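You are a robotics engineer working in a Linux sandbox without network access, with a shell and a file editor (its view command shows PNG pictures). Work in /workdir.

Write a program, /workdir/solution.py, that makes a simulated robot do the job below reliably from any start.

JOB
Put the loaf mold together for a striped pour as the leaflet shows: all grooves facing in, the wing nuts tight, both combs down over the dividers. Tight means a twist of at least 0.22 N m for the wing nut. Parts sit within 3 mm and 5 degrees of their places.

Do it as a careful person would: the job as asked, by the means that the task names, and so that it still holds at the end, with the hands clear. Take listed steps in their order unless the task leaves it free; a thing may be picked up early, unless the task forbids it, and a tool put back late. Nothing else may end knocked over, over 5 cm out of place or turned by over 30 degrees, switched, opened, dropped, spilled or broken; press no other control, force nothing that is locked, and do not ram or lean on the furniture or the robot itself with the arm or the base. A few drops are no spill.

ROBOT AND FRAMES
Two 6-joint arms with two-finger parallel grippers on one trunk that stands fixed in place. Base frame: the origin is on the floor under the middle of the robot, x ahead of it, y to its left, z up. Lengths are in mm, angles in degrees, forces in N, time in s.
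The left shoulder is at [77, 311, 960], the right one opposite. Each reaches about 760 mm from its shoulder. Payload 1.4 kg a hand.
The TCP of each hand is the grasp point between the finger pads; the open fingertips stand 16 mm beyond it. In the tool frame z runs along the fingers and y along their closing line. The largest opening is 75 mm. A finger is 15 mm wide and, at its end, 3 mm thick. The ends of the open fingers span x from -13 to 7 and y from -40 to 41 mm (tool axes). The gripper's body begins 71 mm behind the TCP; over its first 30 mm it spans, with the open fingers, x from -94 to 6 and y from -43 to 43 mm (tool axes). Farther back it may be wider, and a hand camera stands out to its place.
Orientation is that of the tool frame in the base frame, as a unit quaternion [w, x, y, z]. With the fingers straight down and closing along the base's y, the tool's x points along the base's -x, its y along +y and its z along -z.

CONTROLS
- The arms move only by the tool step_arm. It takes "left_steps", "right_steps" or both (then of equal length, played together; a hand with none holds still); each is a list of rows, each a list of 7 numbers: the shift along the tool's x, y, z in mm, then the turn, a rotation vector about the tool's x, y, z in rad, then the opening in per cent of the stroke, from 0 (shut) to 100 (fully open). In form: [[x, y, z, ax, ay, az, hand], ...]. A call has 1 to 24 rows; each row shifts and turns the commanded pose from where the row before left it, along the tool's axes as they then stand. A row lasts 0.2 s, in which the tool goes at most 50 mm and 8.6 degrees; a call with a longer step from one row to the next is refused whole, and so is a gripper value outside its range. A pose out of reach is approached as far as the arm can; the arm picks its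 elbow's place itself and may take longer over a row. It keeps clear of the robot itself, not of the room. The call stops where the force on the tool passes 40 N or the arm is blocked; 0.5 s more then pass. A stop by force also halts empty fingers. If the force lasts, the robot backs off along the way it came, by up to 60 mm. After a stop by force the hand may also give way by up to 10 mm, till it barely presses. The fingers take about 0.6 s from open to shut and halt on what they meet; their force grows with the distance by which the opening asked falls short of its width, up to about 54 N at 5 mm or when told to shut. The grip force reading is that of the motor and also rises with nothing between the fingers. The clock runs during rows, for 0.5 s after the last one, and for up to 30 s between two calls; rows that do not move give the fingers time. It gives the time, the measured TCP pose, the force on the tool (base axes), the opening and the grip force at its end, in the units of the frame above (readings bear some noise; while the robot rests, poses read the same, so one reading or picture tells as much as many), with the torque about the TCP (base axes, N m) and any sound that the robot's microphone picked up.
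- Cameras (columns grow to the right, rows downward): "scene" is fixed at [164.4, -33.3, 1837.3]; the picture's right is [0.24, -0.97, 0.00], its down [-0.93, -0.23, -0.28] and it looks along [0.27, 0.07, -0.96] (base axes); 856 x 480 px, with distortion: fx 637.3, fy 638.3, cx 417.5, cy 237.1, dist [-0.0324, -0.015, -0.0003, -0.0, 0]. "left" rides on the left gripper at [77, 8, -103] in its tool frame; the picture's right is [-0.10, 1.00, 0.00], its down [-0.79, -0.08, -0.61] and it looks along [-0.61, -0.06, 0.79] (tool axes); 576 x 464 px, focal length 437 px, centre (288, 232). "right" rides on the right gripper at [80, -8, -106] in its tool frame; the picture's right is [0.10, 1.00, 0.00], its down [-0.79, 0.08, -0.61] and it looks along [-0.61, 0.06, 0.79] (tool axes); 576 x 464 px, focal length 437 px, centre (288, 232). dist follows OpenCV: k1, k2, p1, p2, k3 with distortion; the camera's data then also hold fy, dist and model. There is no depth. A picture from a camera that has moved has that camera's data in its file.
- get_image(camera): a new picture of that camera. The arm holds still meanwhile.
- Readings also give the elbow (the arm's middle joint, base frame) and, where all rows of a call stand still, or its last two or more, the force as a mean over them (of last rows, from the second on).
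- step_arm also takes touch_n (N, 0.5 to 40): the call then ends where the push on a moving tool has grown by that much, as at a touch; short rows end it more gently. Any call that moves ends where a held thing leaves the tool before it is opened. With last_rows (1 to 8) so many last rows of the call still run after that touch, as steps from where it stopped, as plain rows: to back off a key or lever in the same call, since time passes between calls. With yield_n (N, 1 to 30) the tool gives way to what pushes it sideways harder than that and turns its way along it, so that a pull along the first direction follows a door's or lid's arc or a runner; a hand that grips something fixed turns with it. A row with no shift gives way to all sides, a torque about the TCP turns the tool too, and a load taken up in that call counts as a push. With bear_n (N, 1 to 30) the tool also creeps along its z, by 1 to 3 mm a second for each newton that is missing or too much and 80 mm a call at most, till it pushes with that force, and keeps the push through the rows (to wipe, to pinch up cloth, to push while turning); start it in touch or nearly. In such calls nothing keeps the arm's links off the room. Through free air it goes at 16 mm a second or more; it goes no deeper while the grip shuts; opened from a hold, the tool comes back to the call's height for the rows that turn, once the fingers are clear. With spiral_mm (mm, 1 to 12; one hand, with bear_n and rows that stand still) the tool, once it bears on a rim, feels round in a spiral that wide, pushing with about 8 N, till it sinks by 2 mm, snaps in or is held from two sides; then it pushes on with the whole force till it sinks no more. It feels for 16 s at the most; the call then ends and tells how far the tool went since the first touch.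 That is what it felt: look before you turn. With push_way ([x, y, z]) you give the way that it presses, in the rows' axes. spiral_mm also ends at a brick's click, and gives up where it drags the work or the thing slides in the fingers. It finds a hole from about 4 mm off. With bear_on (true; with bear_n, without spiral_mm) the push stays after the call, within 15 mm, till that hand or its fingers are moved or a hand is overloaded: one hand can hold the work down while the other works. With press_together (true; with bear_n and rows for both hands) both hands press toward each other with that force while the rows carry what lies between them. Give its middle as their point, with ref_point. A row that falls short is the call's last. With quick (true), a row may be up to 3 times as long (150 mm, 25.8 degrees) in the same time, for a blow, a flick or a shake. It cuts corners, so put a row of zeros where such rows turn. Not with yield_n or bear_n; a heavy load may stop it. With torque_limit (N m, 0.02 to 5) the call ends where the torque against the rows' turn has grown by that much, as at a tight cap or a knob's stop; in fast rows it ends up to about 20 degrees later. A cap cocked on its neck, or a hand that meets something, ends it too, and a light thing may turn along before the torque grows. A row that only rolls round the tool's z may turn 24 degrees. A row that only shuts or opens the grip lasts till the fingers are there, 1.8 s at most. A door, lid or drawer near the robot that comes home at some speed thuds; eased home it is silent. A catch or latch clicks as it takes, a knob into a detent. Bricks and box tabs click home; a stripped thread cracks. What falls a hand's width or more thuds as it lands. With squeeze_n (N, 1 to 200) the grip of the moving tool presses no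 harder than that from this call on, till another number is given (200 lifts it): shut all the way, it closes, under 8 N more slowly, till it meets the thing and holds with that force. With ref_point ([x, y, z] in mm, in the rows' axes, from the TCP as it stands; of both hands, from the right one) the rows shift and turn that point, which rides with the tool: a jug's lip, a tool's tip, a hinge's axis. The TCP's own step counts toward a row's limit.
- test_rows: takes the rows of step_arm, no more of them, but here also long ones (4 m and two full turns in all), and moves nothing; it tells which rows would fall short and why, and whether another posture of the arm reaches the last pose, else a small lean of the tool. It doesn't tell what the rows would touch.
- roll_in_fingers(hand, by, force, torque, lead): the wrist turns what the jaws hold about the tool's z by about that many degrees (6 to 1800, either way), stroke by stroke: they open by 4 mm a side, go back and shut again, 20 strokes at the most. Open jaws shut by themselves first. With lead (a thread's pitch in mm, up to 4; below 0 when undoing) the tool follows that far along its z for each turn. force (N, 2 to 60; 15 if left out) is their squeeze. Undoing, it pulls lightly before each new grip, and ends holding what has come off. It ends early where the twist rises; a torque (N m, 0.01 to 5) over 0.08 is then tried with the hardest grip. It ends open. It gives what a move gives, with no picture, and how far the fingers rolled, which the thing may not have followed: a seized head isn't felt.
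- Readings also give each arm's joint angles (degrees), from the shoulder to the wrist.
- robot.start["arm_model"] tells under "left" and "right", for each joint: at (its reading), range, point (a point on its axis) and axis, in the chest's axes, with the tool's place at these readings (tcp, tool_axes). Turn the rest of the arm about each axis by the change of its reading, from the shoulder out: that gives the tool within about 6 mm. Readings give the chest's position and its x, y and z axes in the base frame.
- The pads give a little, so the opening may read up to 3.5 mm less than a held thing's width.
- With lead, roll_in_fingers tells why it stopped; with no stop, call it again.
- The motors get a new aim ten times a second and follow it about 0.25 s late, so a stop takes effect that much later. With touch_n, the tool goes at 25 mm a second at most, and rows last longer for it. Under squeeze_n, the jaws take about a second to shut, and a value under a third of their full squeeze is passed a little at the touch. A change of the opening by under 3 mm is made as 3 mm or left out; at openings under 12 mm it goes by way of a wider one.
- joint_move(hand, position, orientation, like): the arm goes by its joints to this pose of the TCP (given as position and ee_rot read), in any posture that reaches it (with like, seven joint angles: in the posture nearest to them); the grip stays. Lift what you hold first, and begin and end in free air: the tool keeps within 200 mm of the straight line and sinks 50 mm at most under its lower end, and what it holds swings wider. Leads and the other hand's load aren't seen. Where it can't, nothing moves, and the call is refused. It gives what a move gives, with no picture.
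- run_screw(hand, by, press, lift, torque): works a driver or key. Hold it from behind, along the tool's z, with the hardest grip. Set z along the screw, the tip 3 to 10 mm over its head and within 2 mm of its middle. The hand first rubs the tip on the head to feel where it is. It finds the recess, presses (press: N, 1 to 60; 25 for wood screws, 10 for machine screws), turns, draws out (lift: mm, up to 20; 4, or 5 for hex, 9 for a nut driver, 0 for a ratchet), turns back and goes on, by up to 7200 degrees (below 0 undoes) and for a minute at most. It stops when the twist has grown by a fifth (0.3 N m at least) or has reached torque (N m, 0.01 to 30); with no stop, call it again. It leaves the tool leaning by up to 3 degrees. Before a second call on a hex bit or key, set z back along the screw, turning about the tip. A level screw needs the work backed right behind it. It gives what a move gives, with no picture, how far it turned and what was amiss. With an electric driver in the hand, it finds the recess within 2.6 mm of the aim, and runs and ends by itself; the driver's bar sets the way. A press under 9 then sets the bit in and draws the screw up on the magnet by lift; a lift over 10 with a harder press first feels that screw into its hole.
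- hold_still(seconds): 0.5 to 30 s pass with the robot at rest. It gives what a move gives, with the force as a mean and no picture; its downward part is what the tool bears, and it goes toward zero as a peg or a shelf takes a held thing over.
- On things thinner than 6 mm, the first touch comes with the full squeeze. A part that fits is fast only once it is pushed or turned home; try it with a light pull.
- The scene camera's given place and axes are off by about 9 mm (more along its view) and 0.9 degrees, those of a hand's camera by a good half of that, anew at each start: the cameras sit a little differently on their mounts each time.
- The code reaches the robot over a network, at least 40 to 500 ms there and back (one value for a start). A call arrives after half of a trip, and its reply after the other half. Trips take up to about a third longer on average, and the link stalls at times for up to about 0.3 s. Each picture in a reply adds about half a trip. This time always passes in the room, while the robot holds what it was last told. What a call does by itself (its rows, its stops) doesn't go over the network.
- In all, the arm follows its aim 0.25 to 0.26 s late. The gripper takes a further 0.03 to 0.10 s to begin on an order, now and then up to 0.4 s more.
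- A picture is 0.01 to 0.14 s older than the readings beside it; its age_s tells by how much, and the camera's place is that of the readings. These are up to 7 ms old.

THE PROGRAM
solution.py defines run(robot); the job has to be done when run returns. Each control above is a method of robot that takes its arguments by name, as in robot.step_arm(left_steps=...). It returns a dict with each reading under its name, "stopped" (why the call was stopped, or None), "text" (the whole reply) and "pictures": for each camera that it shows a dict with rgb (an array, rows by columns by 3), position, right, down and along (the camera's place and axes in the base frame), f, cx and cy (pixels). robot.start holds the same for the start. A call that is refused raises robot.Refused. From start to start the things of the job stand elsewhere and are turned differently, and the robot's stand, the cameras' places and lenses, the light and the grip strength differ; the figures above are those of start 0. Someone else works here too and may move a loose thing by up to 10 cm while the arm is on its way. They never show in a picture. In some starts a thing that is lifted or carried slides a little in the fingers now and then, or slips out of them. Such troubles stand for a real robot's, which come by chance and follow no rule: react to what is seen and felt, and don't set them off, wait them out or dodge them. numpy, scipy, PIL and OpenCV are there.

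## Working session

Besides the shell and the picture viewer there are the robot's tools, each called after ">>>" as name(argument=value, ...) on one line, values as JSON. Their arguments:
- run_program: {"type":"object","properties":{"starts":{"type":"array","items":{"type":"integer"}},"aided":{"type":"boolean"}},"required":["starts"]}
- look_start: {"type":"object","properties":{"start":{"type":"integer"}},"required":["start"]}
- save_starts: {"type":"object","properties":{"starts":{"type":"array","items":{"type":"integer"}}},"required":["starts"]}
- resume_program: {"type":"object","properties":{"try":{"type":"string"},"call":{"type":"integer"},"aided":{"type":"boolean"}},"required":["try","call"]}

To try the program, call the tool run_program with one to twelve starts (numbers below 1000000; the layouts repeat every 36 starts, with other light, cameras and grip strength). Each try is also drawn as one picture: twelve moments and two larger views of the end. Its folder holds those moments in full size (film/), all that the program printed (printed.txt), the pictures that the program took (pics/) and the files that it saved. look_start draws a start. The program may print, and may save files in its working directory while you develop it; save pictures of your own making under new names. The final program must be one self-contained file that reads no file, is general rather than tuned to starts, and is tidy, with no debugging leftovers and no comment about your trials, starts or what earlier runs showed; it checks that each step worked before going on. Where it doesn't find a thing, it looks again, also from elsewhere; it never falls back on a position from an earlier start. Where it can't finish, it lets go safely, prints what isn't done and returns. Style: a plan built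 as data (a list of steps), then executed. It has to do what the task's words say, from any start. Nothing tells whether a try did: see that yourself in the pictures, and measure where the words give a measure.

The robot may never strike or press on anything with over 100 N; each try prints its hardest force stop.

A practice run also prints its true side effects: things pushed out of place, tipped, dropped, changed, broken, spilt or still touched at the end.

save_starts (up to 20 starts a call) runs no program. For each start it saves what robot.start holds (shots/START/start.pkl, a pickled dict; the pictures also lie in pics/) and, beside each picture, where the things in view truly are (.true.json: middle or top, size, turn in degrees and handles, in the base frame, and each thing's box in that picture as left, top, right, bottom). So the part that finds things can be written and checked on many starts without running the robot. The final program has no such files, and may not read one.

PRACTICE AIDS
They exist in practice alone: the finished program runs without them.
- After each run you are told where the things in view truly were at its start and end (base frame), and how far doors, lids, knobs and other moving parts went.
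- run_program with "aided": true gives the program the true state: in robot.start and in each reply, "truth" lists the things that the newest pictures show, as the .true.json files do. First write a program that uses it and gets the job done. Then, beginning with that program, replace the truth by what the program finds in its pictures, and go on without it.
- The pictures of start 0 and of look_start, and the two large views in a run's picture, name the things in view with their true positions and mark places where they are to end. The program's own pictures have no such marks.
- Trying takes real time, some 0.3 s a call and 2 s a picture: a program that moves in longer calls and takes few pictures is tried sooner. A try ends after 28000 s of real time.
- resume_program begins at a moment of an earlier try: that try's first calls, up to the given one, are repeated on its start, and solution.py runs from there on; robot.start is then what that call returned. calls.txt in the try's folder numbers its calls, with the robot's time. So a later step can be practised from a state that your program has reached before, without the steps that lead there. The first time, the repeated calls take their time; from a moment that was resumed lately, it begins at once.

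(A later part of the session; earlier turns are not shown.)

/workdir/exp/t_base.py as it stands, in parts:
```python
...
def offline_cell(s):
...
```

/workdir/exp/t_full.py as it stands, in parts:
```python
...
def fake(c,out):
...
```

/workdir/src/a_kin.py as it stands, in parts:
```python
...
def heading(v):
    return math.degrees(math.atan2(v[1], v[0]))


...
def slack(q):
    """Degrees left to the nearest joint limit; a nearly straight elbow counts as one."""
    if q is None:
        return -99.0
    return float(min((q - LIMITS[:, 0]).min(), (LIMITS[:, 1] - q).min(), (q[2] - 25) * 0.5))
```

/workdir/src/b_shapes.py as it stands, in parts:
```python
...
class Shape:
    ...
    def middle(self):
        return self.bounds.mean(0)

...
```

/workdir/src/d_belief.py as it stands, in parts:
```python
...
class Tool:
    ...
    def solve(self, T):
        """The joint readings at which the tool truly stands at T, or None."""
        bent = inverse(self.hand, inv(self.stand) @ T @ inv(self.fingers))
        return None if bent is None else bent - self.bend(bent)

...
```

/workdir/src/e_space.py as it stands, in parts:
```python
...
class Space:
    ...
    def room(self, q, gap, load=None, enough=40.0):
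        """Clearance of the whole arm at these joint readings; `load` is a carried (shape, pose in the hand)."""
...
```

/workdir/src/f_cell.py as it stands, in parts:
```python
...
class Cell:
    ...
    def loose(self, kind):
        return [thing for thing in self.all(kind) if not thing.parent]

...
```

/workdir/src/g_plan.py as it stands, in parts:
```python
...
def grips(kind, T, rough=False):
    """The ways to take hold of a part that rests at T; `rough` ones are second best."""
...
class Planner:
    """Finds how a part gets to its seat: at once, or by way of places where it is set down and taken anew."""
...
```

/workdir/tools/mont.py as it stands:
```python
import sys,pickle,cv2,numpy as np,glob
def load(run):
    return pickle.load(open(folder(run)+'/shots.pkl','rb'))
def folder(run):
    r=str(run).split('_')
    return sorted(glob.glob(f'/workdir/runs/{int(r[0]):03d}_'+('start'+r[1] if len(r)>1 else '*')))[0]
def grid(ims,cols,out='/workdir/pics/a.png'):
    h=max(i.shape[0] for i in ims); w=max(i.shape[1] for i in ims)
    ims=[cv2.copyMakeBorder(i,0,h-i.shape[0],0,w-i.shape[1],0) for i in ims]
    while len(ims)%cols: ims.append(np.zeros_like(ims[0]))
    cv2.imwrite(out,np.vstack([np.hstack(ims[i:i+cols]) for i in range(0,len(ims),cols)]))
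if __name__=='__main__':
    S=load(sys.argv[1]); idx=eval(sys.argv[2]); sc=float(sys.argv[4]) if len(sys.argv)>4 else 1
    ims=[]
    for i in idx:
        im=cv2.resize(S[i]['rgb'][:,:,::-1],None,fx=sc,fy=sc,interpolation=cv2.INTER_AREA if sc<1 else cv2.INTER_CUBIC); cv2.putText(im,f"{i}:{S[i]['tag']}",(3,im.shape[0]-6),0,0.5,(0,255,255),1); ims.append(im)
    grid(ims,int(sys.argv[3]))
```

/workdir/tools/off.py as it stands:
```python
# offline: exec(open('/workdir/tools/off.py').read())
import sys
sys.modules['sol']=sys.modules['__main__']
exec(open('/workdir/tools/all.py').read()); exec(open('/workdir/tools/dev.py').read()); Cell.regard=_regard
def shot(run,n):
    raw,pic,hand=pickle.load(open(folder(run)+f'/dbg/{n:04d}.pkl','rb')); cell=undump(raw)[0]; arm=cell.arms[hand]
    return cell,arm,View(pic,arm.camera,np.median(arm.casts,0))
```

```bash
cd /workdir; cat src/j_nuts.py src/k_base.py; cat exp/t_full.py exp/t_det.py exp/j1.py
```

```text
# ---------------------------------------------------------------- the wing nuts

PITCH, THREAD = 1.0, STUD_TOP - WALL_TOP
WING_OPENING = 50.0
# The twist asked of a tight nut as the motors read it, their friction included.
TIGHT = 0.45
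# Turned this far from the wing tips, the pads hold the hub and bear on the wings like a wrench.
ACROSS_HUB = 80


class Swing:
    """The half turn over which one arm can hold a nut on a stud by its wing tips.

    Rolls count counter-clockwise from the direction away from the shoulder. Far out, the hand leans about the tips."""

    def __init__(self, arm, stud, lean):
        self.arm, self.lean, self.away = arm, lean, heading(stud - shoulder(arm.hand))
        self.low, self.first, self.high, self.cost = -90, 90, 90, math.inf

    def pose(self, foot, roll):
        """The tool frame for a nut whose hub stands at `foot`."""
        lean = -self.lean * math.cos(math.radians(roll))
        return pinch(foot + WING_TIPS, -Z, level(self.away + roll + 90), lean, 9.0, NUT_PAD)

    def roll_for(self, nut, offset):
        """The highest roll that puts the closing line `offset` degrees round from the wings."""
        top = self.high if offset else self.first + 8
        return top - (top + self.away + 90 - offset - heading(nut.T[:3, 0])) % 180

    def rate(self, space, stud):
        rolls, spare = np.arange(-115, 116, 5), []
        for roll in rolls:
            q = self.arm.tool.solve(self.pose(stud, roll))
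            spare.append(slack(q) if slack(q) < 0 or roll % 15 else min(slack(q), space.room(q, WING_OPENING, None, 15)))
        windows = [min(spare[k - 38:k + 1]) for k in range(38, len(rolls))]
        best = int(np.argmax(windows))
        if windows[best] > 2:
            self.first, self.cost = rolls[38 + best] - 5, self.lean / 8 + 15 / windows[best]
            blocked = np.concatenate([[-120], rolls[np.array(spare) <= 2], [120]])
            self.low, self.high = blocked[blocked < self.first].max() + 5, blocked[blocked > self.first].min() - 5
        return self


class NutRunner(Fitter):
    """Starts the nuts on their studs and turns them tight."""

    def swing(self, seat):
        stud, nuts = apply(self.base.T, seat.place), [nut for nut in self.all('nut') if nut.seat is seat]
        spaces = [self.space(arm, nuts, alone=True) for arm in self.arms.values()]
        return cheapest(Swing(space.arm, stud, lean).rate(space, stud) for space in spaces for lean in (0, 8, 16, 24))

    def on_stud(self, nut, seat, yaw, height, S):
        self.belief.put(nut, frame(turn(Z, yaw - heading(self.base.T[:3, 0])), seat.place + height * Z), self.base, S)
        nut.seat = seat

    def start_nut(self, move, seat):
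        """Set the nut on the stud until it is seen to have centred itself on the thread."""
        arm, nut = move.arm, move.thing
        note('START', seat.name)

        def goal():
            return self.base.T @ move.pose @ frame(turn(Z, heading((inv(self.base.T @ move.pose) @ nut.T)[:3, 0])))

        self.bring(move, seat, self.base.T @ move.pose)
        for attempt in range(4):
            self.line_up(arm, goal, 3 + attempt, 0.7)
            self.lower(arm, shifted(goal(), -3 * Z), 2.0, free=False)
            if attempt:
                self.stir(arm, shifted(goal(), -3 * Z), 1.5 + 0.5 * attempt)
            self.belief.loosen(nut, nut.play(0.5, 8))
            self.look_at_work(arm)
            note('   pressed', dT(self.base.T @ move.pose, nut.T), feel(self, arm))
            off = (inv(goal()) @ nut.T)[:3, 3]
            if math.hypot(np.linalg.norm(off[:2]) / 1.3, max(0, off[2] + 0.4) / 0.7) < 1:
                yaw = heading(nut.T[:3, 0])
                self.let_go(arm, nut.T, self.base, spread(1, 1))
                self.on_stud(nut, seat, yaw, -0.7, spread([0.15, 0.15, 0.6], [0.3, 0.3, 10]))
                if not self.look_at_work(arm, True, nut):
                    raise Lost(nut)
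                note('   started', dT(move.pose, nut.local))
                return
        raise Trouble('a nut does not take on its thread')

    def twist_felt(self, arm):
        return float(np.array(self.reply[arm.hand + '_wrist_torque']) @ Z)

    def roll(self, swing, nut, start, end, step, lift=0.0, press=0.0, **options):
        """Lead the hand round the nut from one roll to another. Gives the reason for a stop, or None."""
        rolls = np.linspace(start, end, max(1, math.ceil(abs(end - start) / step)) + 1)[1:]
        foot, arm = nut.T[:3, 3], swing.arm
        heights = [lift * math.sin(math.pi * (roll - start) / (end - start)) if lift else PITCH * (roll - start) / 360 - press for roll in rolls]
        return self.go({arm: [arm.tool.solve(swing.pose(foot + h * Z, roll)) for roll, h in zip(rolls, heights)]}, **options)

    def roll_of(self, swing):
        return wrap(heading(swing.arm.T[:3, 1]) - 90 - swing.away)

    def pinch_nut(self, swing, nut, offset, kind):
        """Shut the fingers on a nut, `offset` degrees round from its wing tips. Gives the roll at which that is."""
        arm, width = swing.arm, 2 * HUB_RADIUS if offset else WING_SPAN
        for attempt in range(6):
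            roll = swing.roll_for(nut, offset)
            if abs(roll - self.roll_of(swing)) > 12:
                self.roll(swing, nut, self.roll_of(swing), roll, 7.5, 4.0, opening=WING_OPENING)
            else:
                self.slide(arm, swing.pose(nut.T[:3, 3], roll), opening=WING_OPENING)
            self.belief.loosen(self.base, self.base.play(0.2, 0.1))
            seen = self.expect(arm, self.base, nut)
            mm = apart(arm.T, swing.pose(nut.T[:3, 3], self.roll_of(swing)))[0]
            skew = wrap(heading(nut.T[:3, 0]) - heading(arm.T[:3, 1]) + offset, 180)
            if (mm < 2.0 and abs(skew) < 9) or attempt >= 3:
                self.shut(arm, kind)
                note('   wings', nut in seen, round(mm, 1), 'skew', round(skew), 'height', round(nut.local[2, 3] - STUD_TOP, 2), 'roll', round(roll), 'gap', arm.gap)
                if abs(arm.gap - width) < 5:
                    return self.roll_of(swing)
                self.fingers(arm, WING_OPENING)
                self.belief.loosen(nut, spread([0, 0, 0.3], [0, 0, 25]))
        raise Trouble('cannot get hold of the wings of a nut')

    def release_nut(self, swing, nut, offset, start):
        arm, turned = swing.arm, start - self.roll_of(swing)
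        self.on_stud(nut, nut.seat, heading(arm.T[:3, 1]) - offset, nut.local[2, 3] - STUD_TOP - PITCH * turned / 360,
                     spread([0.15, 0.15, 0.3], [0.3, 0.3, 8]))
        self.go({arm: [arm.q]}, free=False)
        self.fingers(arm, WING_OPENING, squeeze_n=200)

    def run_down(self, swing, nut):
        """Turn the nut by its wing tips, half a turn at a time, until it bears on the wall."""
        for _ in range(int(2 * THREAD / PITCH) + 10):
            roll = self.pinch_nut(swing, nut, 0, 'wings')
            left = nut.local[2, 3] - WALL_TOP
            stopped = self.roll(swing, nut, roll, max(swing.low + 5, swing.first - 180), 7.5 if left > 1.5 else 4.0,
                                press=2.5 if left > THREAD - 2 else 0.5, free=False, torque_limit=0.25)
            note('   stroke', round(self.roll_of(swing)), feel(self, swing.arm))
            resists = stopped or self.twist_felt(swing.arm) > 0.16
            self.release_nut(swing, nut, 0, roll)
            if resists and left < 1.5:
                return
        raise Trouble('a nut does not run down its thread')

    def wrench(self, swing, nut, offset):
        """Wind the nut on in small steps. True once it bears the twist that counts as tight."""
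        arm, tight = swing.arm, False
        if swing.roll_for(nut, offset) < swing.low + 15:
            return False
        start = self.pinch_nut(swing, nut, offset, 'wrench')
        while not tight and self.roll_of(swing) > max(swing.low, start - (90 if offset else 22)):
            aim = turned_about(arm.aim, turn(Z, -4), nut.T[:3, 3])
            if slack(inverse(arm.hand, aim)) < 0 or self.send({arm: [(aim, 0.0)] * 4}):
                break
            note('      wind', round(self.roll_of(swing), 1), feel(self, arm))
            tight = self.twist_felt(arm) > TIGHT
        self.release_nut(swing, nut, offset - 10 if offset else 0, start)
        return tight

    def tighten(self, seat):
        nut, swing = next(nut for nut in self.all('nut') if nut.seat is seat), self.swing(seat)
        if swing is None:
            raise Trouble(f'{seat.name} cannot be turned from here')
        arm = swing.arm
        note('TIGHTEN', seat.name, arm.hand, swing.lean, swing.low, swing.first, swing.high)
        poses = [swing.pose(nut.T[:3, 3], roll) for roll in range(swing.low, swing.high, 30)]
        self.reach(arm, shifted(swing.pose(nut.T[:3, 3], swing.roll_for(nut, 0)), 22 * Z), WING_OPENING, poses)
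        self.expect(arm, self.base, nut)
        for _ in range(3):
            self.run_down(swing, nut)
            if any(self.wrench(swing, nut, offset) for offset in (ACROSS_HUB, 0, ACROSS_HUB)):
                self.slide(arm, shifted(arm.T, 25 * Z))
                self.belief.loosen(self.base, self.base.play(1, 1))
                self.expect(arm, self.base, nut)
                note('   tight', round(nut.local[2, 3] - WALL_TOP, 2))
                return
        raise Trouble(f'{seat.name} does not get tight')


# ---------------------------------------------------------------- drawing the base within reach

STUD_TOPS = np.array([seat.place for seat in NUT_SEATS])
TOW_OPENING = 30.0


def site_cost(T):
    """How awkward the work is with the base at T: its studs have to be near enough, yet clear of the robot."""
    studs = apply(T, STUD_TOPS)
    far = np.min([np.linalg.norm((studs - shoulder(hand))[:, :2], axis=1) for hand in SIDE], 0).max()
    askew = wrap(heading(T[:3, 0]) - 90, 180)
    return (max(0, far - 435) / 18) ** 2 + (max(0, 290 - studs[:, 0].min()) / 15) ** 2 + (askew / 75) ** 2


class Tow:
    """One hand's hold on a stud. It keeps its bearing to the shoulder while the stud turns between the pads."""

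    def __init__(self, arm, stud, roll, lean):
        self.arm, self.stud, self.roll, self.lean = arm, stud, roll, lean
        self.cost, self.boxes = (roll / 60) ** 2 + (lean / 30) ** 2, []

    def pose(self, base):
        top = apply(base, self.stud)
        return pinch(top, -Z, level(heading(top - shoulder(self.arm.hand)) + self.roll + 90), -self.lean, 24.0, [-3, 0, 3])

    def rate(self, way, obstacles):
        """Note the arm's boxes for as much of the way as it can follow."""
        for base in way:
            space = Space(self.arm, np.vstack([obstacles, placed(SHAPES['base'].hull, base)]))
            cost = strain(space, self.pose(base), TOW_OPENING, 40.0)
            if cost == math.inf:
                break
            self.cost += cost / len(way)
            self.boxes.append(self.arm.boxes(self.arm.tool.solve(self.pose(base)), TOW_OPENING))
        return self


class BaseMover(NutRunner):
    """Slides the base, by two of its studs, to where both arms can work on it."""

    def choose_site(self):
        """The best place that the base can be slid to, and the loose parts that lie in the way."""
        base, slab = self.base, self.base.shape.hull[:1]
        loose = self.all('nut') + self.all('wall')
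        fixed = self.obstacles([base] + loose)
        fixed = fixed[tops(fixed) > TABLE + 4]
        room = separation(placed(slab, base.T), fixed)
        middle = np.clip(np.mean([board.T[1, 3] for board in self.all('board')] or base.T[1, 3]), base.T[1, 3] - 100, base.T[1, 3] + 100)
        sites = [frame(turn(Z, yaw) @ base.T[:3, :3], [x, middle + y, TABLE])
                 for x in range(330, 471, 10) for y in range(-60, 61, 10) for yaw in range(-90, 91, 6)]
        costs = [1 + site_cost(T) + np.dot(apart(base.T, T), [1 / 300, 1 / 100]) for T in sites]
        best = (site_cost(base.T), base.T, [])
        for k in np.argsort(costs):
            if costs[k] >= best[0]:
                break
            overhang = max(0, -self.table.inset(apply(sites[k], base.shape.corners)).min())
            if overhang > 28:
                continue
            swept = [placed(slab, T) for T in stations(base.T, sites[k], 30.0)]
            rooms = [separation(boxes, fixed) for boxes in swept]
            if rooms[-1] < 10 or min(rooms) < min(8, room - 2):
                continue
            in_way = [thing for thing in loose if separation(placed(thing.shape.hull, thing.T), np.vstack(swept[1:])) < 8]
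            cost = costs[k] + (overhang / 15) ** 2 + 12 / rooms[-1] + sum(0.3 + 3 * thing.failures for thing in in_way)
            if cost < best[0]:
                best = (cost, sites[k], in_way)
        return best[1:]

    def choose_tows(self, site):
        """The two holds that get the base farthest toward the site, and where that is."""
        way, obstacles = stations(self.base.T, site, 30.0), self.obstacles([self.base])
        left, right = ([Tow(arm, stud, roll, lean).rate(way, obstacles) for stud in STUD_TOPS
                        for roll in range(-60, 61, 20) for lean in range(0, 45, 11)] for arm in self.arms.values())
        for count in range(len(way), 1, -1):
            pairs = [(a, b) for a in left if len(a.boxes) >= count for b in right if len(b.boxes) >= count]
            for a, b in sorted(pairs, key=lambda pair: pair[0].cost + pair[1].cost):
                if np.abs(a.stud - b.stud).max() > 0 and all(separation(a.boxes[k], b.boxes[k]) > (20 if k else 34) for k in range(count)):
                    return (a, b), way[count - 1]
        raise Trouble('the base cannot be drawn nearer')

    def tow(self, site):
        base = self.base
        tows, goal = self.choose_tows(site)
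        note('TOW', dT(base.T, site), dT(goal, site), [(t.stud[:2], t.roll, t.lean) for t in tows])
        for tow in tows:
            self.reach(tow.arm, shifted(tow.pose(base.T), 40 * Z), TOW_OPENING)
            if not self.expect(tow.arm, base):
                raise Lost(base)
        for height in (12, 0):
            self.go({tow.arm: self.line(tow.arm, shifted(tow.pose(base.T), height * Z)) for tow in tows}, free=height > 0, touch_n=10)
            for tow in tows:
                self.expect(tow.arm, base)
        self.send({tow.arm: [(tow.arm.aim, 0.0)] * 6 for tow in tows}, squeeze_n=SQUEEZE['base'])
        held = [apply(inv(tow.arm.T) @ base.T, tow.stud) for tow in tows]

        def felt():
            a, b = (apply(tow.arm.T, point) for tow, point in zip(tows, held))
            R = turn(Z, heading(b - a) - heading(tows[1].stud - tows[0].stud))
            return frame(R, [*((a + b - R @ (tows[0].stud + tows[1].stud)) / 2)[:2], TABLE])

        if all(tow.arm.gap > 2 for tow in tows):
            way = stations(base.T, goal, 8.0)[1:]
            stopped = self.go({tow.arm: [tow.arm.tool.solve(tow.pose(T)) for T in way] for tow in tows}, free=False)
            note('   towed', dT(goal, felt()), *[feel(self, t.arm) for t in tows])
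            beyond = [tow.arm.tool.solve(tow.pose(between(felt(), goal, 1.8))) for tow in tows]
            if not stopped and min(map(slack, beyond)) > 0 and np.dot(apart(felt(), goal), [1, 2.5]) < 60:
                self.go({tow.arm: [q] for tow, q in zip(tows, beyond)}, free=False)
            note('   towed', dT(goal, felt()), *[feel(self, t.arm) for t in tows])
            self.belief.put(base, felt(), None, spread([3, 3, 3], [0.3, 0.3, 2]))
        self.go({tow.arm: [tow.arm.q] for tow in tows}, free=False)
        self.send({tow.arm: [(tow.arm.aim, TOW_OPENING)] * 4 for tow in tows}, squeeze_n=200)
        self.go({tow.arm: self.line(tow.arm, shifted(tow.arm.T, 40 * Z)) for tow in tows})
        if not any([self.expect(tow.arm, base) for tow in tows]):
            raise Lost(base)
        note('   base', dT(goal, base.T))

    def place_base(self):
        for _ in range(8):
            self.site, in_way = self.choose_site()
            if apart(self.site, self.base.T)[0] == 0 and not in_way:
                break
            if not in_way:
                self.tow(self.site)
            for thing in in_way:
                move = Planner(self, thing).clear()
                if move is None:
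                    thing.failures += 1
                    break
                self.shift(move)
        self.site = None
__name__='x'
exec(open('/workdir/exp/t_base.py').read())
lean=lambda m:round(math.degrees(math.acos(min(1,-(m.thing.T@m.grip.local)[2,2]))))
show=lambda m:f'{m.arm.hand[0]}{lean(m)}({m.cost:.0f})'
def note(*a): pass
def fake(c,out):
    def take(m):
        out.append(m.thing.kind[0]+show(m)); m.thing.local,m.thing.parent=inv(m.grip.local),m.arm.tool; m.arm.held,m.arm.grip,m.arm.tries=m.thing,m.grip,0
    def put(m): out[-1]+='>'; m.thing.local,m.thing.parent,m.arm.held=m.rest,None,None
    def seat(m,s): out[-1]+='!'; m.thing.local=m.thing.nominal=m.pose; m.thing.parent,m.thing.seat,m.arm.held=c.base,s,None
    def over(m): out[-1]+=f'H({m.cost:.0f})'; c.other(m.arm).held=None; m.thing.local,m.thing.parent=inv(m.grip.local),m.arm.tool; m.arm.held,m.arm.grip,m.arm.tries=m.thing,m.grip,0
    def sweep(m): out.append(f'SWEEP{m.thing.middle[:2].round()}{(m.rest-m.thing.T)[:2,3].round()}'+show(m)); m.thing.local=m.rest
    c.take,c.put_down,c.insert,c.start_nut,c.hand_over,c.sweep=take,put,seat,seat,over,sweep
    c.tow=lambda site:setattr(c.base,'local',site)
if len(sys.argv)>1 and sys.argv[0].endswith('t_full.py'):
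  for s in eval(sys.argv[1]):
    c=offline_cell(s); c.surveyed=True; out=[]; t0=time.time(); fake(c,out)
    c.stand_nuts(); out.append("|"); c.place_base(); out.append("|"); c.stand_nuts(); out.append("|")
    for seat in SEATS:
        if not c.loose(seat.kind): out.append('?'); continue
        try: c.fit(seat)
        except Trouble as e:
            out.append(f'FAIL {e} {[t.middle.round() for t in c.loose(seat.kind)]}')
            for a in c.arms.values(): a.held=None
    print(s,c.base.T[:2,3].round(),f'{site_cost(c.base.T):.0f}',' '.join(out),f'{time.time()-t0:.0f}s',flush=True)
exec(open('/workdir/tools/off.py').read())
V=len(sys.argv)>3
def note(*a):
    if V and 'votes' not in a[0]: print(*a)
for s in eval(sys.argv[2]):
    run=f'{sys.argv[1]}_{s}'; ns=sorted(int(f[-8:-4]) for f in glob.glob(folder(run)+'/dbg/*.pkl')); t0=time.time(); ims=[]
    c=shot(run,ns[0])[0]; c.__class__=TOP(); c.table=Table(); c.table.add(scene_view(pickle.load(open(f'/workdir/shots/{s%36}/start.pkl','rb'))['pictures']['scene']),1.0); tb=[(c.table.near,c.table.right)]
    for k,n in enumerate(ns):
        raw,pic,hand=pickle.load(open(folder(run)+f'/dbg/{n:04d}.pkl','rb')); d=undump(raw)[0]
        for h,a in c.arms.items(): c.belief.follow(a.tool,d.arms[h].q); a.gap=d.arms[h].gap; a.casts=d.arms[h].casts
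        arm=c.arms[hand]; c.picture=lambda a:View(pic,a.camera,np.median(a.casts,0))
        note('view',n); c.scan(arm)
        if V: ims.append(cv2.resize(overlay(c.picture(arm),c.things,[(gripper_shape(75),arm.T)]),None,fx=.6,fy=.6,interpolation=cv2.INTER_LINEAR))
        if k in(2,8): tb.append((c.table.near,c.table.right))
        if not c.missing() and all(map(confirmed,c.things)): break
    print(s,k,report(c,s),np.array(tb).tolist(),'unsure',[(t.kind,t.sightings,t.ends.round().tolist()) for t in c.things if not confirmed(t)],c.missing(),f'{time.time()-t0:.0f}s',flush=True)
    if V: grid(ims[eval(sys.argv[3])],5)
FROM=None; STOP=None
def run(robot):
    t0=time.process_time()
    if FROM: job,first=restore(robot,*FROM)
    else: job=Job(Spy(robot)); CELL[:]=[job]; first=0
    for index,(name,action,*arguments) in list(enumerate(PLAN))[first or 0:STOP]:
        TAG[0]=name; ckpt(job,index); note('STEP',index,name,'cpu',round(time.process_time()-t0))
        trouble=job.attempt(action,*arguments)
        if index==0: note('REPORT',report(job,start_no()))
        if trouble:
            print('STOPPED at',name,trouble); note('STOPPED',name,trouble); return
    note('DONE')
```

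```bash
cd /workdir; ls runs | tail -22; (timeout 560 python exp/t_det.py 28 '[39,41,42]' > /tmp/a.txt 2>&1 &) ; timeout 560 python exp/t_det.py 28 '[46,53,62]' ; sleep 5; cat /tmp/a.txt
```

```text
026_start2
026_start20
026_start27
026_start28
026_start33
026_start34
026_start4
026_start9
027_start0
027_start10
027_start2
027_start20
027_start33
027_start34
027_start4
027_start9
028_start39
028_start41
028_start42
028_start46
028_start53
028_start62
39 31 [off 3] +leaflet[766.  16.] table 272.5,-642.5 [[277.5, -662.5], [277.5, -662.5], [277.5, -662.5]] unsure [] [] 68s
41 27 [off 8] +leaflet[774. 204.] +board[483. 461.] table 282.5,-487.5 [[272.5, -492.5], [272.5, -492.5], [272.5, -492.5]] unsure [] [] 52s
42 31 [off 4] nut:1/31 +leaflet[704. 143.] table 227.5,-492.5 [[207.5, -487.5], [207.5, -487.5], [222.5, -492.5]] unsure [] [] 62s
```

```bash
cd /workdir; sleep 20; cat /tmp/a.txt; grep -c . runs/028_start46/notes.txt;  timeout 500 python exp/t_det.py 28 '[46]'; echo rc $?; free -m
```

```text
39 31 [off 3] +leaflet[766.  16.] table 272.5,-642.5 [[277.5, -662.5], [277.5, -662.5], [277.5, -662.5]] unsure [] [] 68s
41 27 [off 8] +leaflet[774. 204.] +board[483. 461.] table 282.5,-487.5 [[272.5, -492.5], [272.5, -492.5], [272.5, -492.5]] unsure [] [] 52s
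42 31 [off 4] nut:1/31 +leaflet[704. 143.] table 227.5,-492.5 [[207.5, -487.5], [207.5, -487.5], [222.5, -492.5]] unsure [] [] 62s
572
rc 124
               total        used        free      shared  buff/cache   available
Mem:            3984         370        3029          13         826        3614
Swap:              0           0           0
```

```bash
cd /workdir; cat exp/t_base.py | head -30; cat > exp/t_far.py <<'E'
exec(open('/workdir/exp/t_full.py').read())
s=int(sys.argv[1]); c=offline_cell(s); c.surveyed=True; out=[]; fake(c,out)
print(c.table.near,c.table.right)
for t in c.things: print(t.kind,t.middle.round(),round(heading(t.T[:3,0])),round(t.T[2,2],2))
nut=max(c.loose('nut'),key=lambda t:t.middle[0])
p=Planner(c,nut)
import collections
for rough in (False,True):
  G=grips('nut',nut.T,rough); rows=[]
  for arm in c.arms.values():
    for g in G:
        T=g.at(nut.T); q=arm.tool.solve(T); sl=slack(q)
        if sl>0:
            top=arm.tool.solve(g.at(nut.T,LIFT))
            rows.append((round(sl),round(slack(top)),round(p.spaces[arm].room(q,g.opening,None,12),1),arm.hand,round(math.degrees(math.acos(-T[2,2]))),g.width))
  print(rough,len(G),len(rows),sorted(rows,key=lambda r:-min(r[0],r[1],r[2]*2))[:12])
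E
python exp/t_far.py 0; python exp/t_far.py 33
```

```text
exec(open('/workdir/tools/off.py').read()); exec(open('/workdir/tools/top.py').read())
def offline_cell(s):
    class R: start=pickle.load(open(f'/workdir/shots/{s}/start.pkl','rb'))
    c=TOP()(R)
    for t in all_truth(s): c.add(Thing(*truth_pose(t)),spread(1,1))
    if len(c.all('board'))==1:
        b=c.all('board')[0].T; c.add(Thing('board',shifted(b,Y*590*-np.sign(b[1,3]))),spread(1,1))
    B=min(c.all('board'),key=lambda t:t.T[1,3]).T
    c.table.near=round((B[0,3]-201-180)/50)*50+180; c.table.right=round((B[1,3]-330+490)/50)*50-490
    c.mark_clips()
    return c
if __name__=='__main__':
  for s in eval(sys.argv[1]):
    c=offline_cell(s); t0=time.time(); out=[]
    for k in range(5):
        site,way=c.choose_site()
        if apart(site,c.base.T)[0]==0: break
        out.append(f'site{site[:2,3].round()} {heading(site[:3,0]):.0f} way{[t.kind for t in way]}')
        for t in way: c.forget(t)
        try: tows,goal=c.choose_tows(site)
        except Trouble: out.append('FAIL'); break
        out.append(f'{[(t.roll,t.lean) for t in tows]} left{np.round(apart(goal,site))}'); c.base.local=goal
    print(s,*out,f'cost {site_cost(c.base.T):.1f} over {-c.table.inset(apply(c.base.T,c.base.shape.corners)).min():.0f} {[(w and (w.arm.hand[0],w.lean,round(w.cost))) for w in map(c.swing,NUT_SEATS)]} {time.time()-t0:.0f}s',flush=True)
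280 -540
base [456. 103. 789.] 27 1.0
wall [508. 485. 783.] -177 1.0
plate [547. 346. 783.] 179 1.0
wall [484. 420. 783.] -1 1.0
plate [417. 349. 783.] 179 1.0
divider [ 506. -113.  790.] 0 1.0
divider [ 506. -153.  790.] 0 1.0
divider [ 506. -193.  790.] 0 1.0
comb [ 521. -250.  767.] 0 1.0
comb [ 521. -295.  767.] 0 1.0
nut [ 496. -351.  748.] 34 0.0
nut [ 321. -348.  748.] 76 0.0
nut [ 642. -183.  748.] -111 0.0
nut [ 324. -178.  748.] 73 0.0
board [483. 392. 744.] -1 1.0
board [ 481. -210.  744.] 0 1.0
False 46 5 [(5, 3, -25.9, 'right', 28, 35.0), (12, 11, -28.8, 'right', 32, 35.0), (16, 15, -30.8, 'right', 36, 35.0), (20, 19, -35.6, 'right', 40, 35.0), (23, 23, -39.4, 'right', 44, 35.0)]
True 476 87 [(9, 8, -7.9, 'right', 49, 11.5), (1, -2, -7.9, 'right', 42, 11.5), (13, 13, -8.4, 'right', 56, 11.5), (4, 3, -10.3, 'right', 28, 11.5), (22, 22, -14.0, 'right', 57, 11.5), (4, 4, -14.5, 'right', 35, 11.5), (4, 4, -16.0, 'right', 23, 11.5), (11, 10, -16.2, 'right', 33, 35.0), (4, 4, -16.5, 'right', 30, 11.5), (5, 5, -18.3, 'right', 36, 11.5), (14, 12, -18.6, 'right', 29, 35.0), (20, 19, -19.0, 'right', 50, 11.5)]
330 -590
base [508.  33. 789.] 78 1.0
wall [582. 518. 751.] 172 0.0
plate [598. 301. 783.] 179 1.0
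wall [534. 375. 783.] -1 1.0
plate [468. 303. 783.] 179 1.0
divider [ 549. -172.  790.] -1 1.0
divider [ 548. -212.  790.] -1 1.0
divider [ 547. -252.  790.] -1 1.0
comb [ 561. -309.  767.] -1 1.0
comb [ 560. -354.  767.] -1 1.0
nut [ 657. -116.  748.] -122 0.0
nut [ 372. -380.  748.] 2 0.0
nut [ 465. -427.  748.] 39 0.0
nut [ 539. -431.  748.] -29 0.0
board [534. 347. 744.] -1 1.0
board [ 522. -268.  744.] -1 1.0
False 46 1 [(0, -2, -16.8, 'right', 44, 35.0)]
True 476 38 [(11, 10, -13.7, 'right', 36, 11.5), (7, 6, -15.3, 'right', 36, 35.0), (14, 13, -16.8, 'right', 43, 35.0), (8, 7, -16.8, 'right', 49, 35.0), (8, 6, -17.9, 'right', 36, 11.5), (18, 18, -18.0, 'right', 50, 35.0), (24, 24, -19.2, 'right', 52, 35.0), (22, 21, -19.2, 'right', 46, 35.0), (23, 23, -21.2, 'right', 45, 11.5), (15, 14, -23.3, 'right', 43, 11.5), (10, 9, -23.9, 'right', 34, 11.5), (18, 17, -24.0, 'right', 40, 35.0)]
```

View /workdir/start0/pics/000_scene.png

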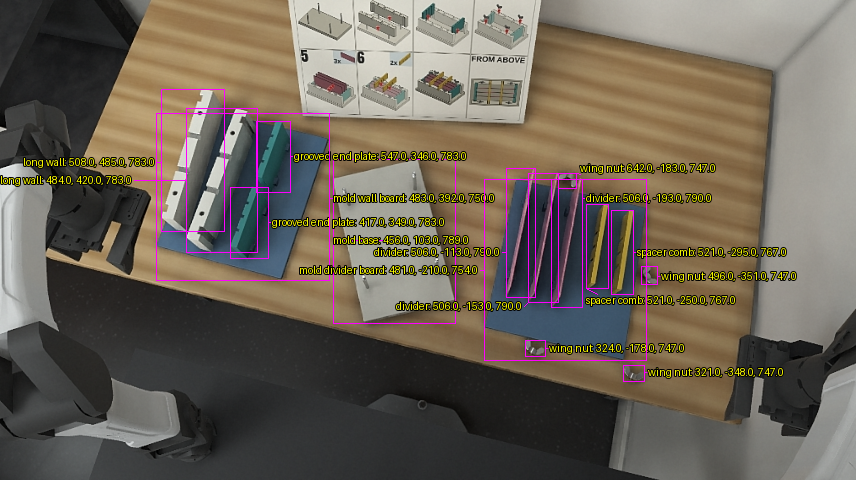

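```bash
cd /workdir; cat tools/v.py; grep -n "INSERT divider 3\|STEP 19" runs/028_start39/notes.txt; tools/n 28_39 1180 1260 150 | grep -v "engage\|line up\|centre\|sunk" | head -30; sed -n 1,185p src/b_shapes.py
```

```text
# v.py RUN FROM TO [COLS] [SCALE] [CROP] : montage of the overlay pictures
import sys,glob,cv2,os
sys.path.insert(0,'/workdir/tools')
from mont import folder,grid
a=sys.argv; fs=sorted(glob.glob(folder(a[1])+'/dbg/*.jpg')); n=lambda f:int(os.path.basename(f)[:4])
if ',' in a[2]: want=eval(a[2]); fs=[f for f in fs if n(f) in want]
else: fs=[f for f in fs if int(a[2])<=n(f)<=int(a[3])]
sc=float(a[5]) if len(a)>5 else 1; c=eval(a[6]) if len(a)>6 else (0,0,999,999)
print([n(f) for f in fs])
grid([cv2.resize(cv2.imread(f)[c[1]:c[3],c[0]:c[2]],None,fx=sc,fy=sc,interpolation=cv2.INTER_AREA if sc<1 else cv2.INTER_CUBIC) for f in fs],int(a[4]) if len(a)>4 else 3)
620:[1192] INSERT divider 3
630:[1218] STEP 19 fit comb 1 cpu 145
[1182] seated [ 0.33 0.63 0.72 -0.11 0.07 0.08]
[1182] STEP 18 fit divider 3 cpu 141
[1182] TAKE divider right [ 474.82 -220.1 791.15] lean 8
[1189] at grip [-0.84 0.43 0.74 -0.1 -0.04 -0.14]
[1190] shut p[ 470.8 -219.2 825.4] aim-read[-2.3 -1. -2.5] F[ 0.6 -0.4 1. ] M[ 0. 0.01 -0.08] gap 2.3 g 53.2 
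[1191] lifted p[ 470.3 -220.3 877.5] aim-read[1.8 0.1 6. ] F[-0.1 -0.4 -1.1] M[0.01 0.01 0.02] gap 2.3 g 53.4 
[1192] in hand [ 0.74 -0.09 -0.1 -0.02 -1.36 0.03]
[1192] INSERT divider 3
[1218] seated [ 0.74 -0.05 1.38 -1.18 0. 0.16]
[1218] STEP 19 fit comb 1 cpu 145
[1218] TAKE comb right [ 500.86 -355.4 767.26] lean 16
[1225] at grip [-0.11 0.59 0.7 0.03 -0.01 0.02]
[1226] shut p[ 496.3 -355.5 791.3] aim-read[-1.9 -2.1 -2.8] F[-0.3 1.2 0.8] M[ 0. 0.06 -0.01] gap 7.0 g 52.9 
[1227] lifted p[ 495.5 -356.1 847.1] aim-read[ 1.9 -1.7 4.4] F[1.6 0.2 0.4] M[-0.04 0.01 0.05] gap 7.0 g 53.4 
[1228] in hand [-0.01 0.21 1.63 -0.06 -1.66 0.27]
[1228] INSERT comb 1
[1234] TROUBLE lost sight of a base
[1234] RECOVER lost sight of a base ['base']
[1240] INSERT comb 1
[1245] TROUBLE lost sight of a base
[1245] RECOVER lost sight of a base ['base']
[1251] INSERT comb 1


# ---------------------------------------------------------------- shapes of the parts

TABLE = 740.0
BOARD_THICK, BASE_THICK, WALL_HIGH = 8.0, 21.0, 70.0
STUD_X, STUD_Y, STUD_TOP = 78.0, 61.0, 98.0
GROOVE_X, NOTCH_X, NOTCH_DEEP, LANE = 107.0, 33.0, 8.0, 25.0
HUB_RADIUS, HUB_HIGH, WING_THICK = 7.5, 9.6, 3.0
WING = [(7.3, 2.9), (11.6, 4.7), (17.1, 11.2), (17.5, 14.0), (16.0, 18.3), (13.2, 19.2), (9.8, 18.4), (5.6, 9.8)]
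BOTH = (-1, 1)
FAR = 999.0


class Shape:
    """Solid boxes, convex edges with their two face normals, and upright rods."""

    def __init__(self, colour, boxes, edges=(), normals=(), rods=(), rounding=0.0):
        self.colour, self.rods, self.rounding = colour, list(rods), rounding
        self.boxes = np.array(boxes, float).reshape(-1, 2, 3)
        self.edges = np.array(edges, float).reshape(-1, 2, 3)
        self.normals = np.array(normals, float).reshape(-1, 2, 3)
        self.bounds = np.array([self.boxes[:, 0].min(0), self.boxes[:, 1].max(0)])
        self.hull = self.bounds[None]

    @property
    def middle(self):
        return self.bounds.mean(0)

    @property
    def corners(self):
        return np.array([[self.bounds[i, 0], self.bounds[j, 1], self.bounds[k, 2]]
                         for i in (0, 1) for j in (0, 1) for k in (0, 1)])

    def add_edges(self, edges, normals):
        self.edges = np.concatenate([self.edges, edges])
        self.normals = np.concatenate([self.normals, normals])

    def add_ring(self, centre, radius, face, rim=False, sides=12):
        """The mouth of an upright hole, or the rim of an upright cylinder, on the face with this normal."""
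        points = np.array([centre + radius * 1.02 * level(360 * k / sides) for k in range(sides + 1)])
        self.add_edges(np.stack([points[:-1], points[1:]], 1),
                       [[face, level(360 * (k + 0.5) / sides) if rim else face] for k in range(sides)])


def joined(items):
    """Merge (low, high, tag) items that continue each other along one axis."""
    for k in (2, 1, 0):
        rest = [j for j in range(3) if j != k]
        merged = []
        for lo, hi, tag in sorted(items, key=lambda it: it[0][k]):
            for m in merged:
                if m[2] == tag and m[1][k] == lo[k] and all(m[0][j] == lo[j] and m[1][j] == hi[j] for j in rest):
                    m[1][k] = hi[k]
                    break
            else:
                merged.append((list(lo), list(hi), tag))
        items = merged
    return items


def carved(colour, length, thickness, height, rounding=0.0, cuts=()):
    """A block standing on z = 0, less the given boxes."""
    lo, hi = [-length / 2, -thickness / 2, 0.0], [length / 2, thickness / 2, height]
    g = [sorted({lo[k], hi[k]} | {min(max(c[j][k], lo[k]), hi[k]) for c in cuts for j in (0, 1)}) for k in range(3)]
    mid = np.stack(np.meshgrid(*[(np.array(a[1:]) + a[:-1]) / 2 for a in g], indexing='ij'), -1)
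    solid = np.ones(mid.shape[:3], bool)
    for a, b in cuts:
        solid &= ~((mid > a) & (mid < b)).all(-1)
    cells = [([g[k][c[k]] for k in range(3)], [g[k][c[k] + 1] for k in range(3)], 0) for c in np.argwhere(solid)]
    lines = []
    for k in range(3):
        a, b = (k + 1) % 3, (k + 2) % 3
        M = np.transpose(np.pad(solid, 1), (k, a, b)).astype(int)[1:-1]
        count = M[:, :-1, :-1] + M[:, 1:, :-1] + M[:, :-1, 1:] + M[:, 1:, 1:]
        for i, j, m in np.argwhere(count == 1):
            p = np.zeros((2, 3))
            p[:, k], p[:, a], p[:, b] = g[k][i:i + 2], g[a][j], g[b][m]
            n = np.zeros((2, 3))
            n[0, a] = 1 if M[i, j, m:m + 2].any() else -1
            n[1, b] = 1 if M[i, j:j + 2, m].any() else -1
            lines.append((p[0], p[1], tuple(n.ravel())))
    lines = joined(lines)
    return Shape(colour, [c[:2] for c in joined(cells)], [e[:2] for e in lines], [e[2] for e in lines], rounding=rounding)


def cut(x, width, y=(-FAR, FAR), z=(-FAR, FAR)):
    return [x - width / 2, y[0], z[0]], [x + width / 2, y[1], z[1]]


def wall_shape():
    wall = carved('white', 250, 22, WALL_HIGH, 0.0, [cut(s * GROOVE_X, 13, y=(-FAR, -5)) for s in BOTH] +
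                  [cut(s * NOTCH_X, 9.5, z=(WALL_HIGH - NOTCH_DEEP, FAR)) for s in BOTH])
    for s in BOTH:
        wall.add_ring(np.array([s * STUD_X, 0, WALL_HIGH]), 3.85, Z)
        wall.add_ring(np.array([s * STUD_X, 0, 0]), 3.85, -Z)
    return wall


def base_shape():
    slab = carved('white', 270, 160, BASE_THICK)
    studs = [(i * STUD_X, j * STUD_Y, BASE_THICK, STUD_TOP - 1, 2.85) for i in BOTH for j in BOTH]
    boxes = [slab.boxes[0]] + [[[x - 2, y - 2, BASE_THICK], [x + 2, y + 2, STUD_TOP]] for x, y, *_ in studs]
    base = Shape('white', boxes, slab.edges, slab.normals, studs, 0.7)
    base.hull = base.boxes + [[-1, -1, 0], [1, 1, 0]]
    return base


def nut_shape():
    half = WING_THICK / 2
    boxes = [[[-a, -b, 0], [a, b, HUB_HIGH]] for a, b in ((6.7, 3), (5.1, 5.1), (3, 6.7))]
    for s in BOTH:
        for r0, r1, z0, z1 in ((7, 11.5, 5, 12), (9, 15, 9, 16), (11, 17.1, 12, 15), (10.5, 16, 15, 18.8)):
            boxes.append([[min(s * r0, s * r1), -half, z0], [max(s * r0, s * r1), half, z1]])
    nut = Shape('metal', boxes, rods=[(0, 0, 0, HUB_HIGH, HUB_RADIUS)])
    for s in BOTH:
        points = np.array([[s * r, 0, z] for r, z in WING])
            outward = s * unit(np.cross(Y, b - a))
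            nut.add_edges([[a + t * half * Y, b + t * half * Y] for t in BOTH], [[t * Y, outward] for t in BOTH])
    for z, face in ((0, -Z), (HUB_HIGH, Z)):
        nut.add_ring(z * Z, HUB_RADIUS, face, rim=True, sides=16)
        nut.add_ring(z * Z, 3.0, face, sides=8)
    nut.bounds = np.array([[-17.5, -HUB_RADIUS, 0], [17.5, HUB_RADIUS, 19.2]])
    nut.hull = np.array([[[-HUB_RADIUS, -HUB_RADIUS, 0], [HUB_RADIUS, HUB_RADIUS, HUB_HIGH]], [[-17.5, -half, 4], [17.5, half, 19.2]]])
    return nut


def leaflet_shape():
    leaflet = carved('white', 420, 2, 297)
    leaflet.hull = np.array([[[-214, -8, -10], [214, 120, 302]]], float)
    return leaflet


# Every part stands on z = 0 with its length along x and its grooves, if any, toward -y.
SHAPES = {
    'base': base_shape(),
    'wall': wall_shape(),
    'plate': carved('teal', 110.6, 11.8, WALL_HIGH, 0.25, [cut(k * LANE, 5, y=(-FAR, -0.8)) for k in (-1, 0, 1)]),
    'divider': carved('pink', 209, 3, 85, 0.3),
    'comb': carved('yellow', 144, 8, 38, 0.7, [cut(k * LANE, 5.4, z=(-FAR, 24)) for k in (-1, 0, 1)]),
    'nut': nut_shape(),
    'board': carved('blue', 280, 240, BOARD_THICK, 1.2),
    'leaflet': leaflet_shape(),
}
KILOGRAMS = {'wall': 0.35, 'plate': 0.08, 'divider': 0.06, 'comb': 0.04, 'nut': 0.02, 'base': 0.0}


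# ---------------------------------------------------------------- shape of the gripper

STROKE, TIP = 75.0, 15.6
# A finger's outer front edge, inner back edge and inner front edge: x, distance from the pad, z.
FINGER_OUTER = [(6.7, 2.2, 13.4), (6.7, 3.05, 10), (6.8, 4.2, 3), (6.9, 5.55, -5), (7.0, 7.1, -14), (7.2, 11.05, -24),
                (7.3, 15.5, -35), (7.5, 20.0, -46)]
FINGER_BACK = [(-5.1, 0, 13.4), (-8.0, 0, 10), (-12.7, 0, 5), (-18.25, 0.1, -1), (-23.3, 0.4, -7), (-28.4, 0.7, -13),
               (-33.5, 1.0, -19), (-38.5, 1.3, -25)]
FINGER_INNER = [(6.7, 0, 13.4), (6.9, 0.35, -5), (7.3, 2.2, -35)]
# Slabs that enclose a finger: upper z, lower z, reach toward -x, thickness.
FINGER_SLABS = [(14.5, 10, 8, 3.2), (10, 4, 14, 4.3), (4, -4, 21, 5.7), (-4, -14, 30, 7.4), (-14, -22, 37, 10.5),
                (-22, -30, 45, 13.8), (-30, -38, 56, 17), (-38, -48, 74, 21), (-48, -71, 94, 26)]
FINGER_REACH = np.array([5.1, 9, 17, 30, 43, 53, 63, 75, 94])
HAND_BOXES = [([-94, -50, -101], [10, 50, -62]), ([-84, -40, -205], [-6, 40, -101])]


def gripper_shape(gap, camera=None):
    """Both fingers and the palm in the tool frame; with the camera's place, also the camera and its arm."""
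    boxes, edges, normals = [], [], []
    for s in BOTH:
        A, B, C = (np.array(line) * [1, s, 1] + s * gap / 2 * Y for line in (FINGER_OUTER, FINGER_BACK, FINGER_INNER))
        edges += [[A[0], C[0]], [C[0], B[0]], C[:2], C[1:]]
        normals += [[X, Z], [-s * Y, Z], [X, -s * Y], [X, -s * Y]]
        for k in range(len(A) - 1):
            edges += [A[k:k + 2], B[k:k + 2]]
            normals += [[X, s * unit(np.cross(X, A[k + 1] - A[k]))], [-s * Y, unit(np.cross(Y, B[k + 1] - B[k]))]]
        for hi, lo, back, thick in FINGER_SLABS:
            inner, outer = s * gap / 2, s * (gap / 2 + thick)
            boxes.append([[-back, min(inner, outer), lo], [7.5, max(inner, outer), hi]])
    boxes += HAND_BOXES
    if camera is not None:
        boxes += [[camera + [-18, -18, -30], camera + [20, 18, 8]], [[-6, -18, -160], [camera[0], 18, -112]]]
    gripper = Shape('dark', boxes, edges, normals)
    gripper.hull = gripper.boxes.copy()
    for fingers in np.split(gripper.hull[:2 * len(FINGER_SLABS)], 2):
        fingers[:, 0, 0], fingers[0, 1, 2] = -FINGER_REACH, TIP
    return gripper
```

```bash
cd /workdir; python tools/v.py 28_39 1218 1227 3 1.0
```

```text
[1218, 1220, 1222, 1224]
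```

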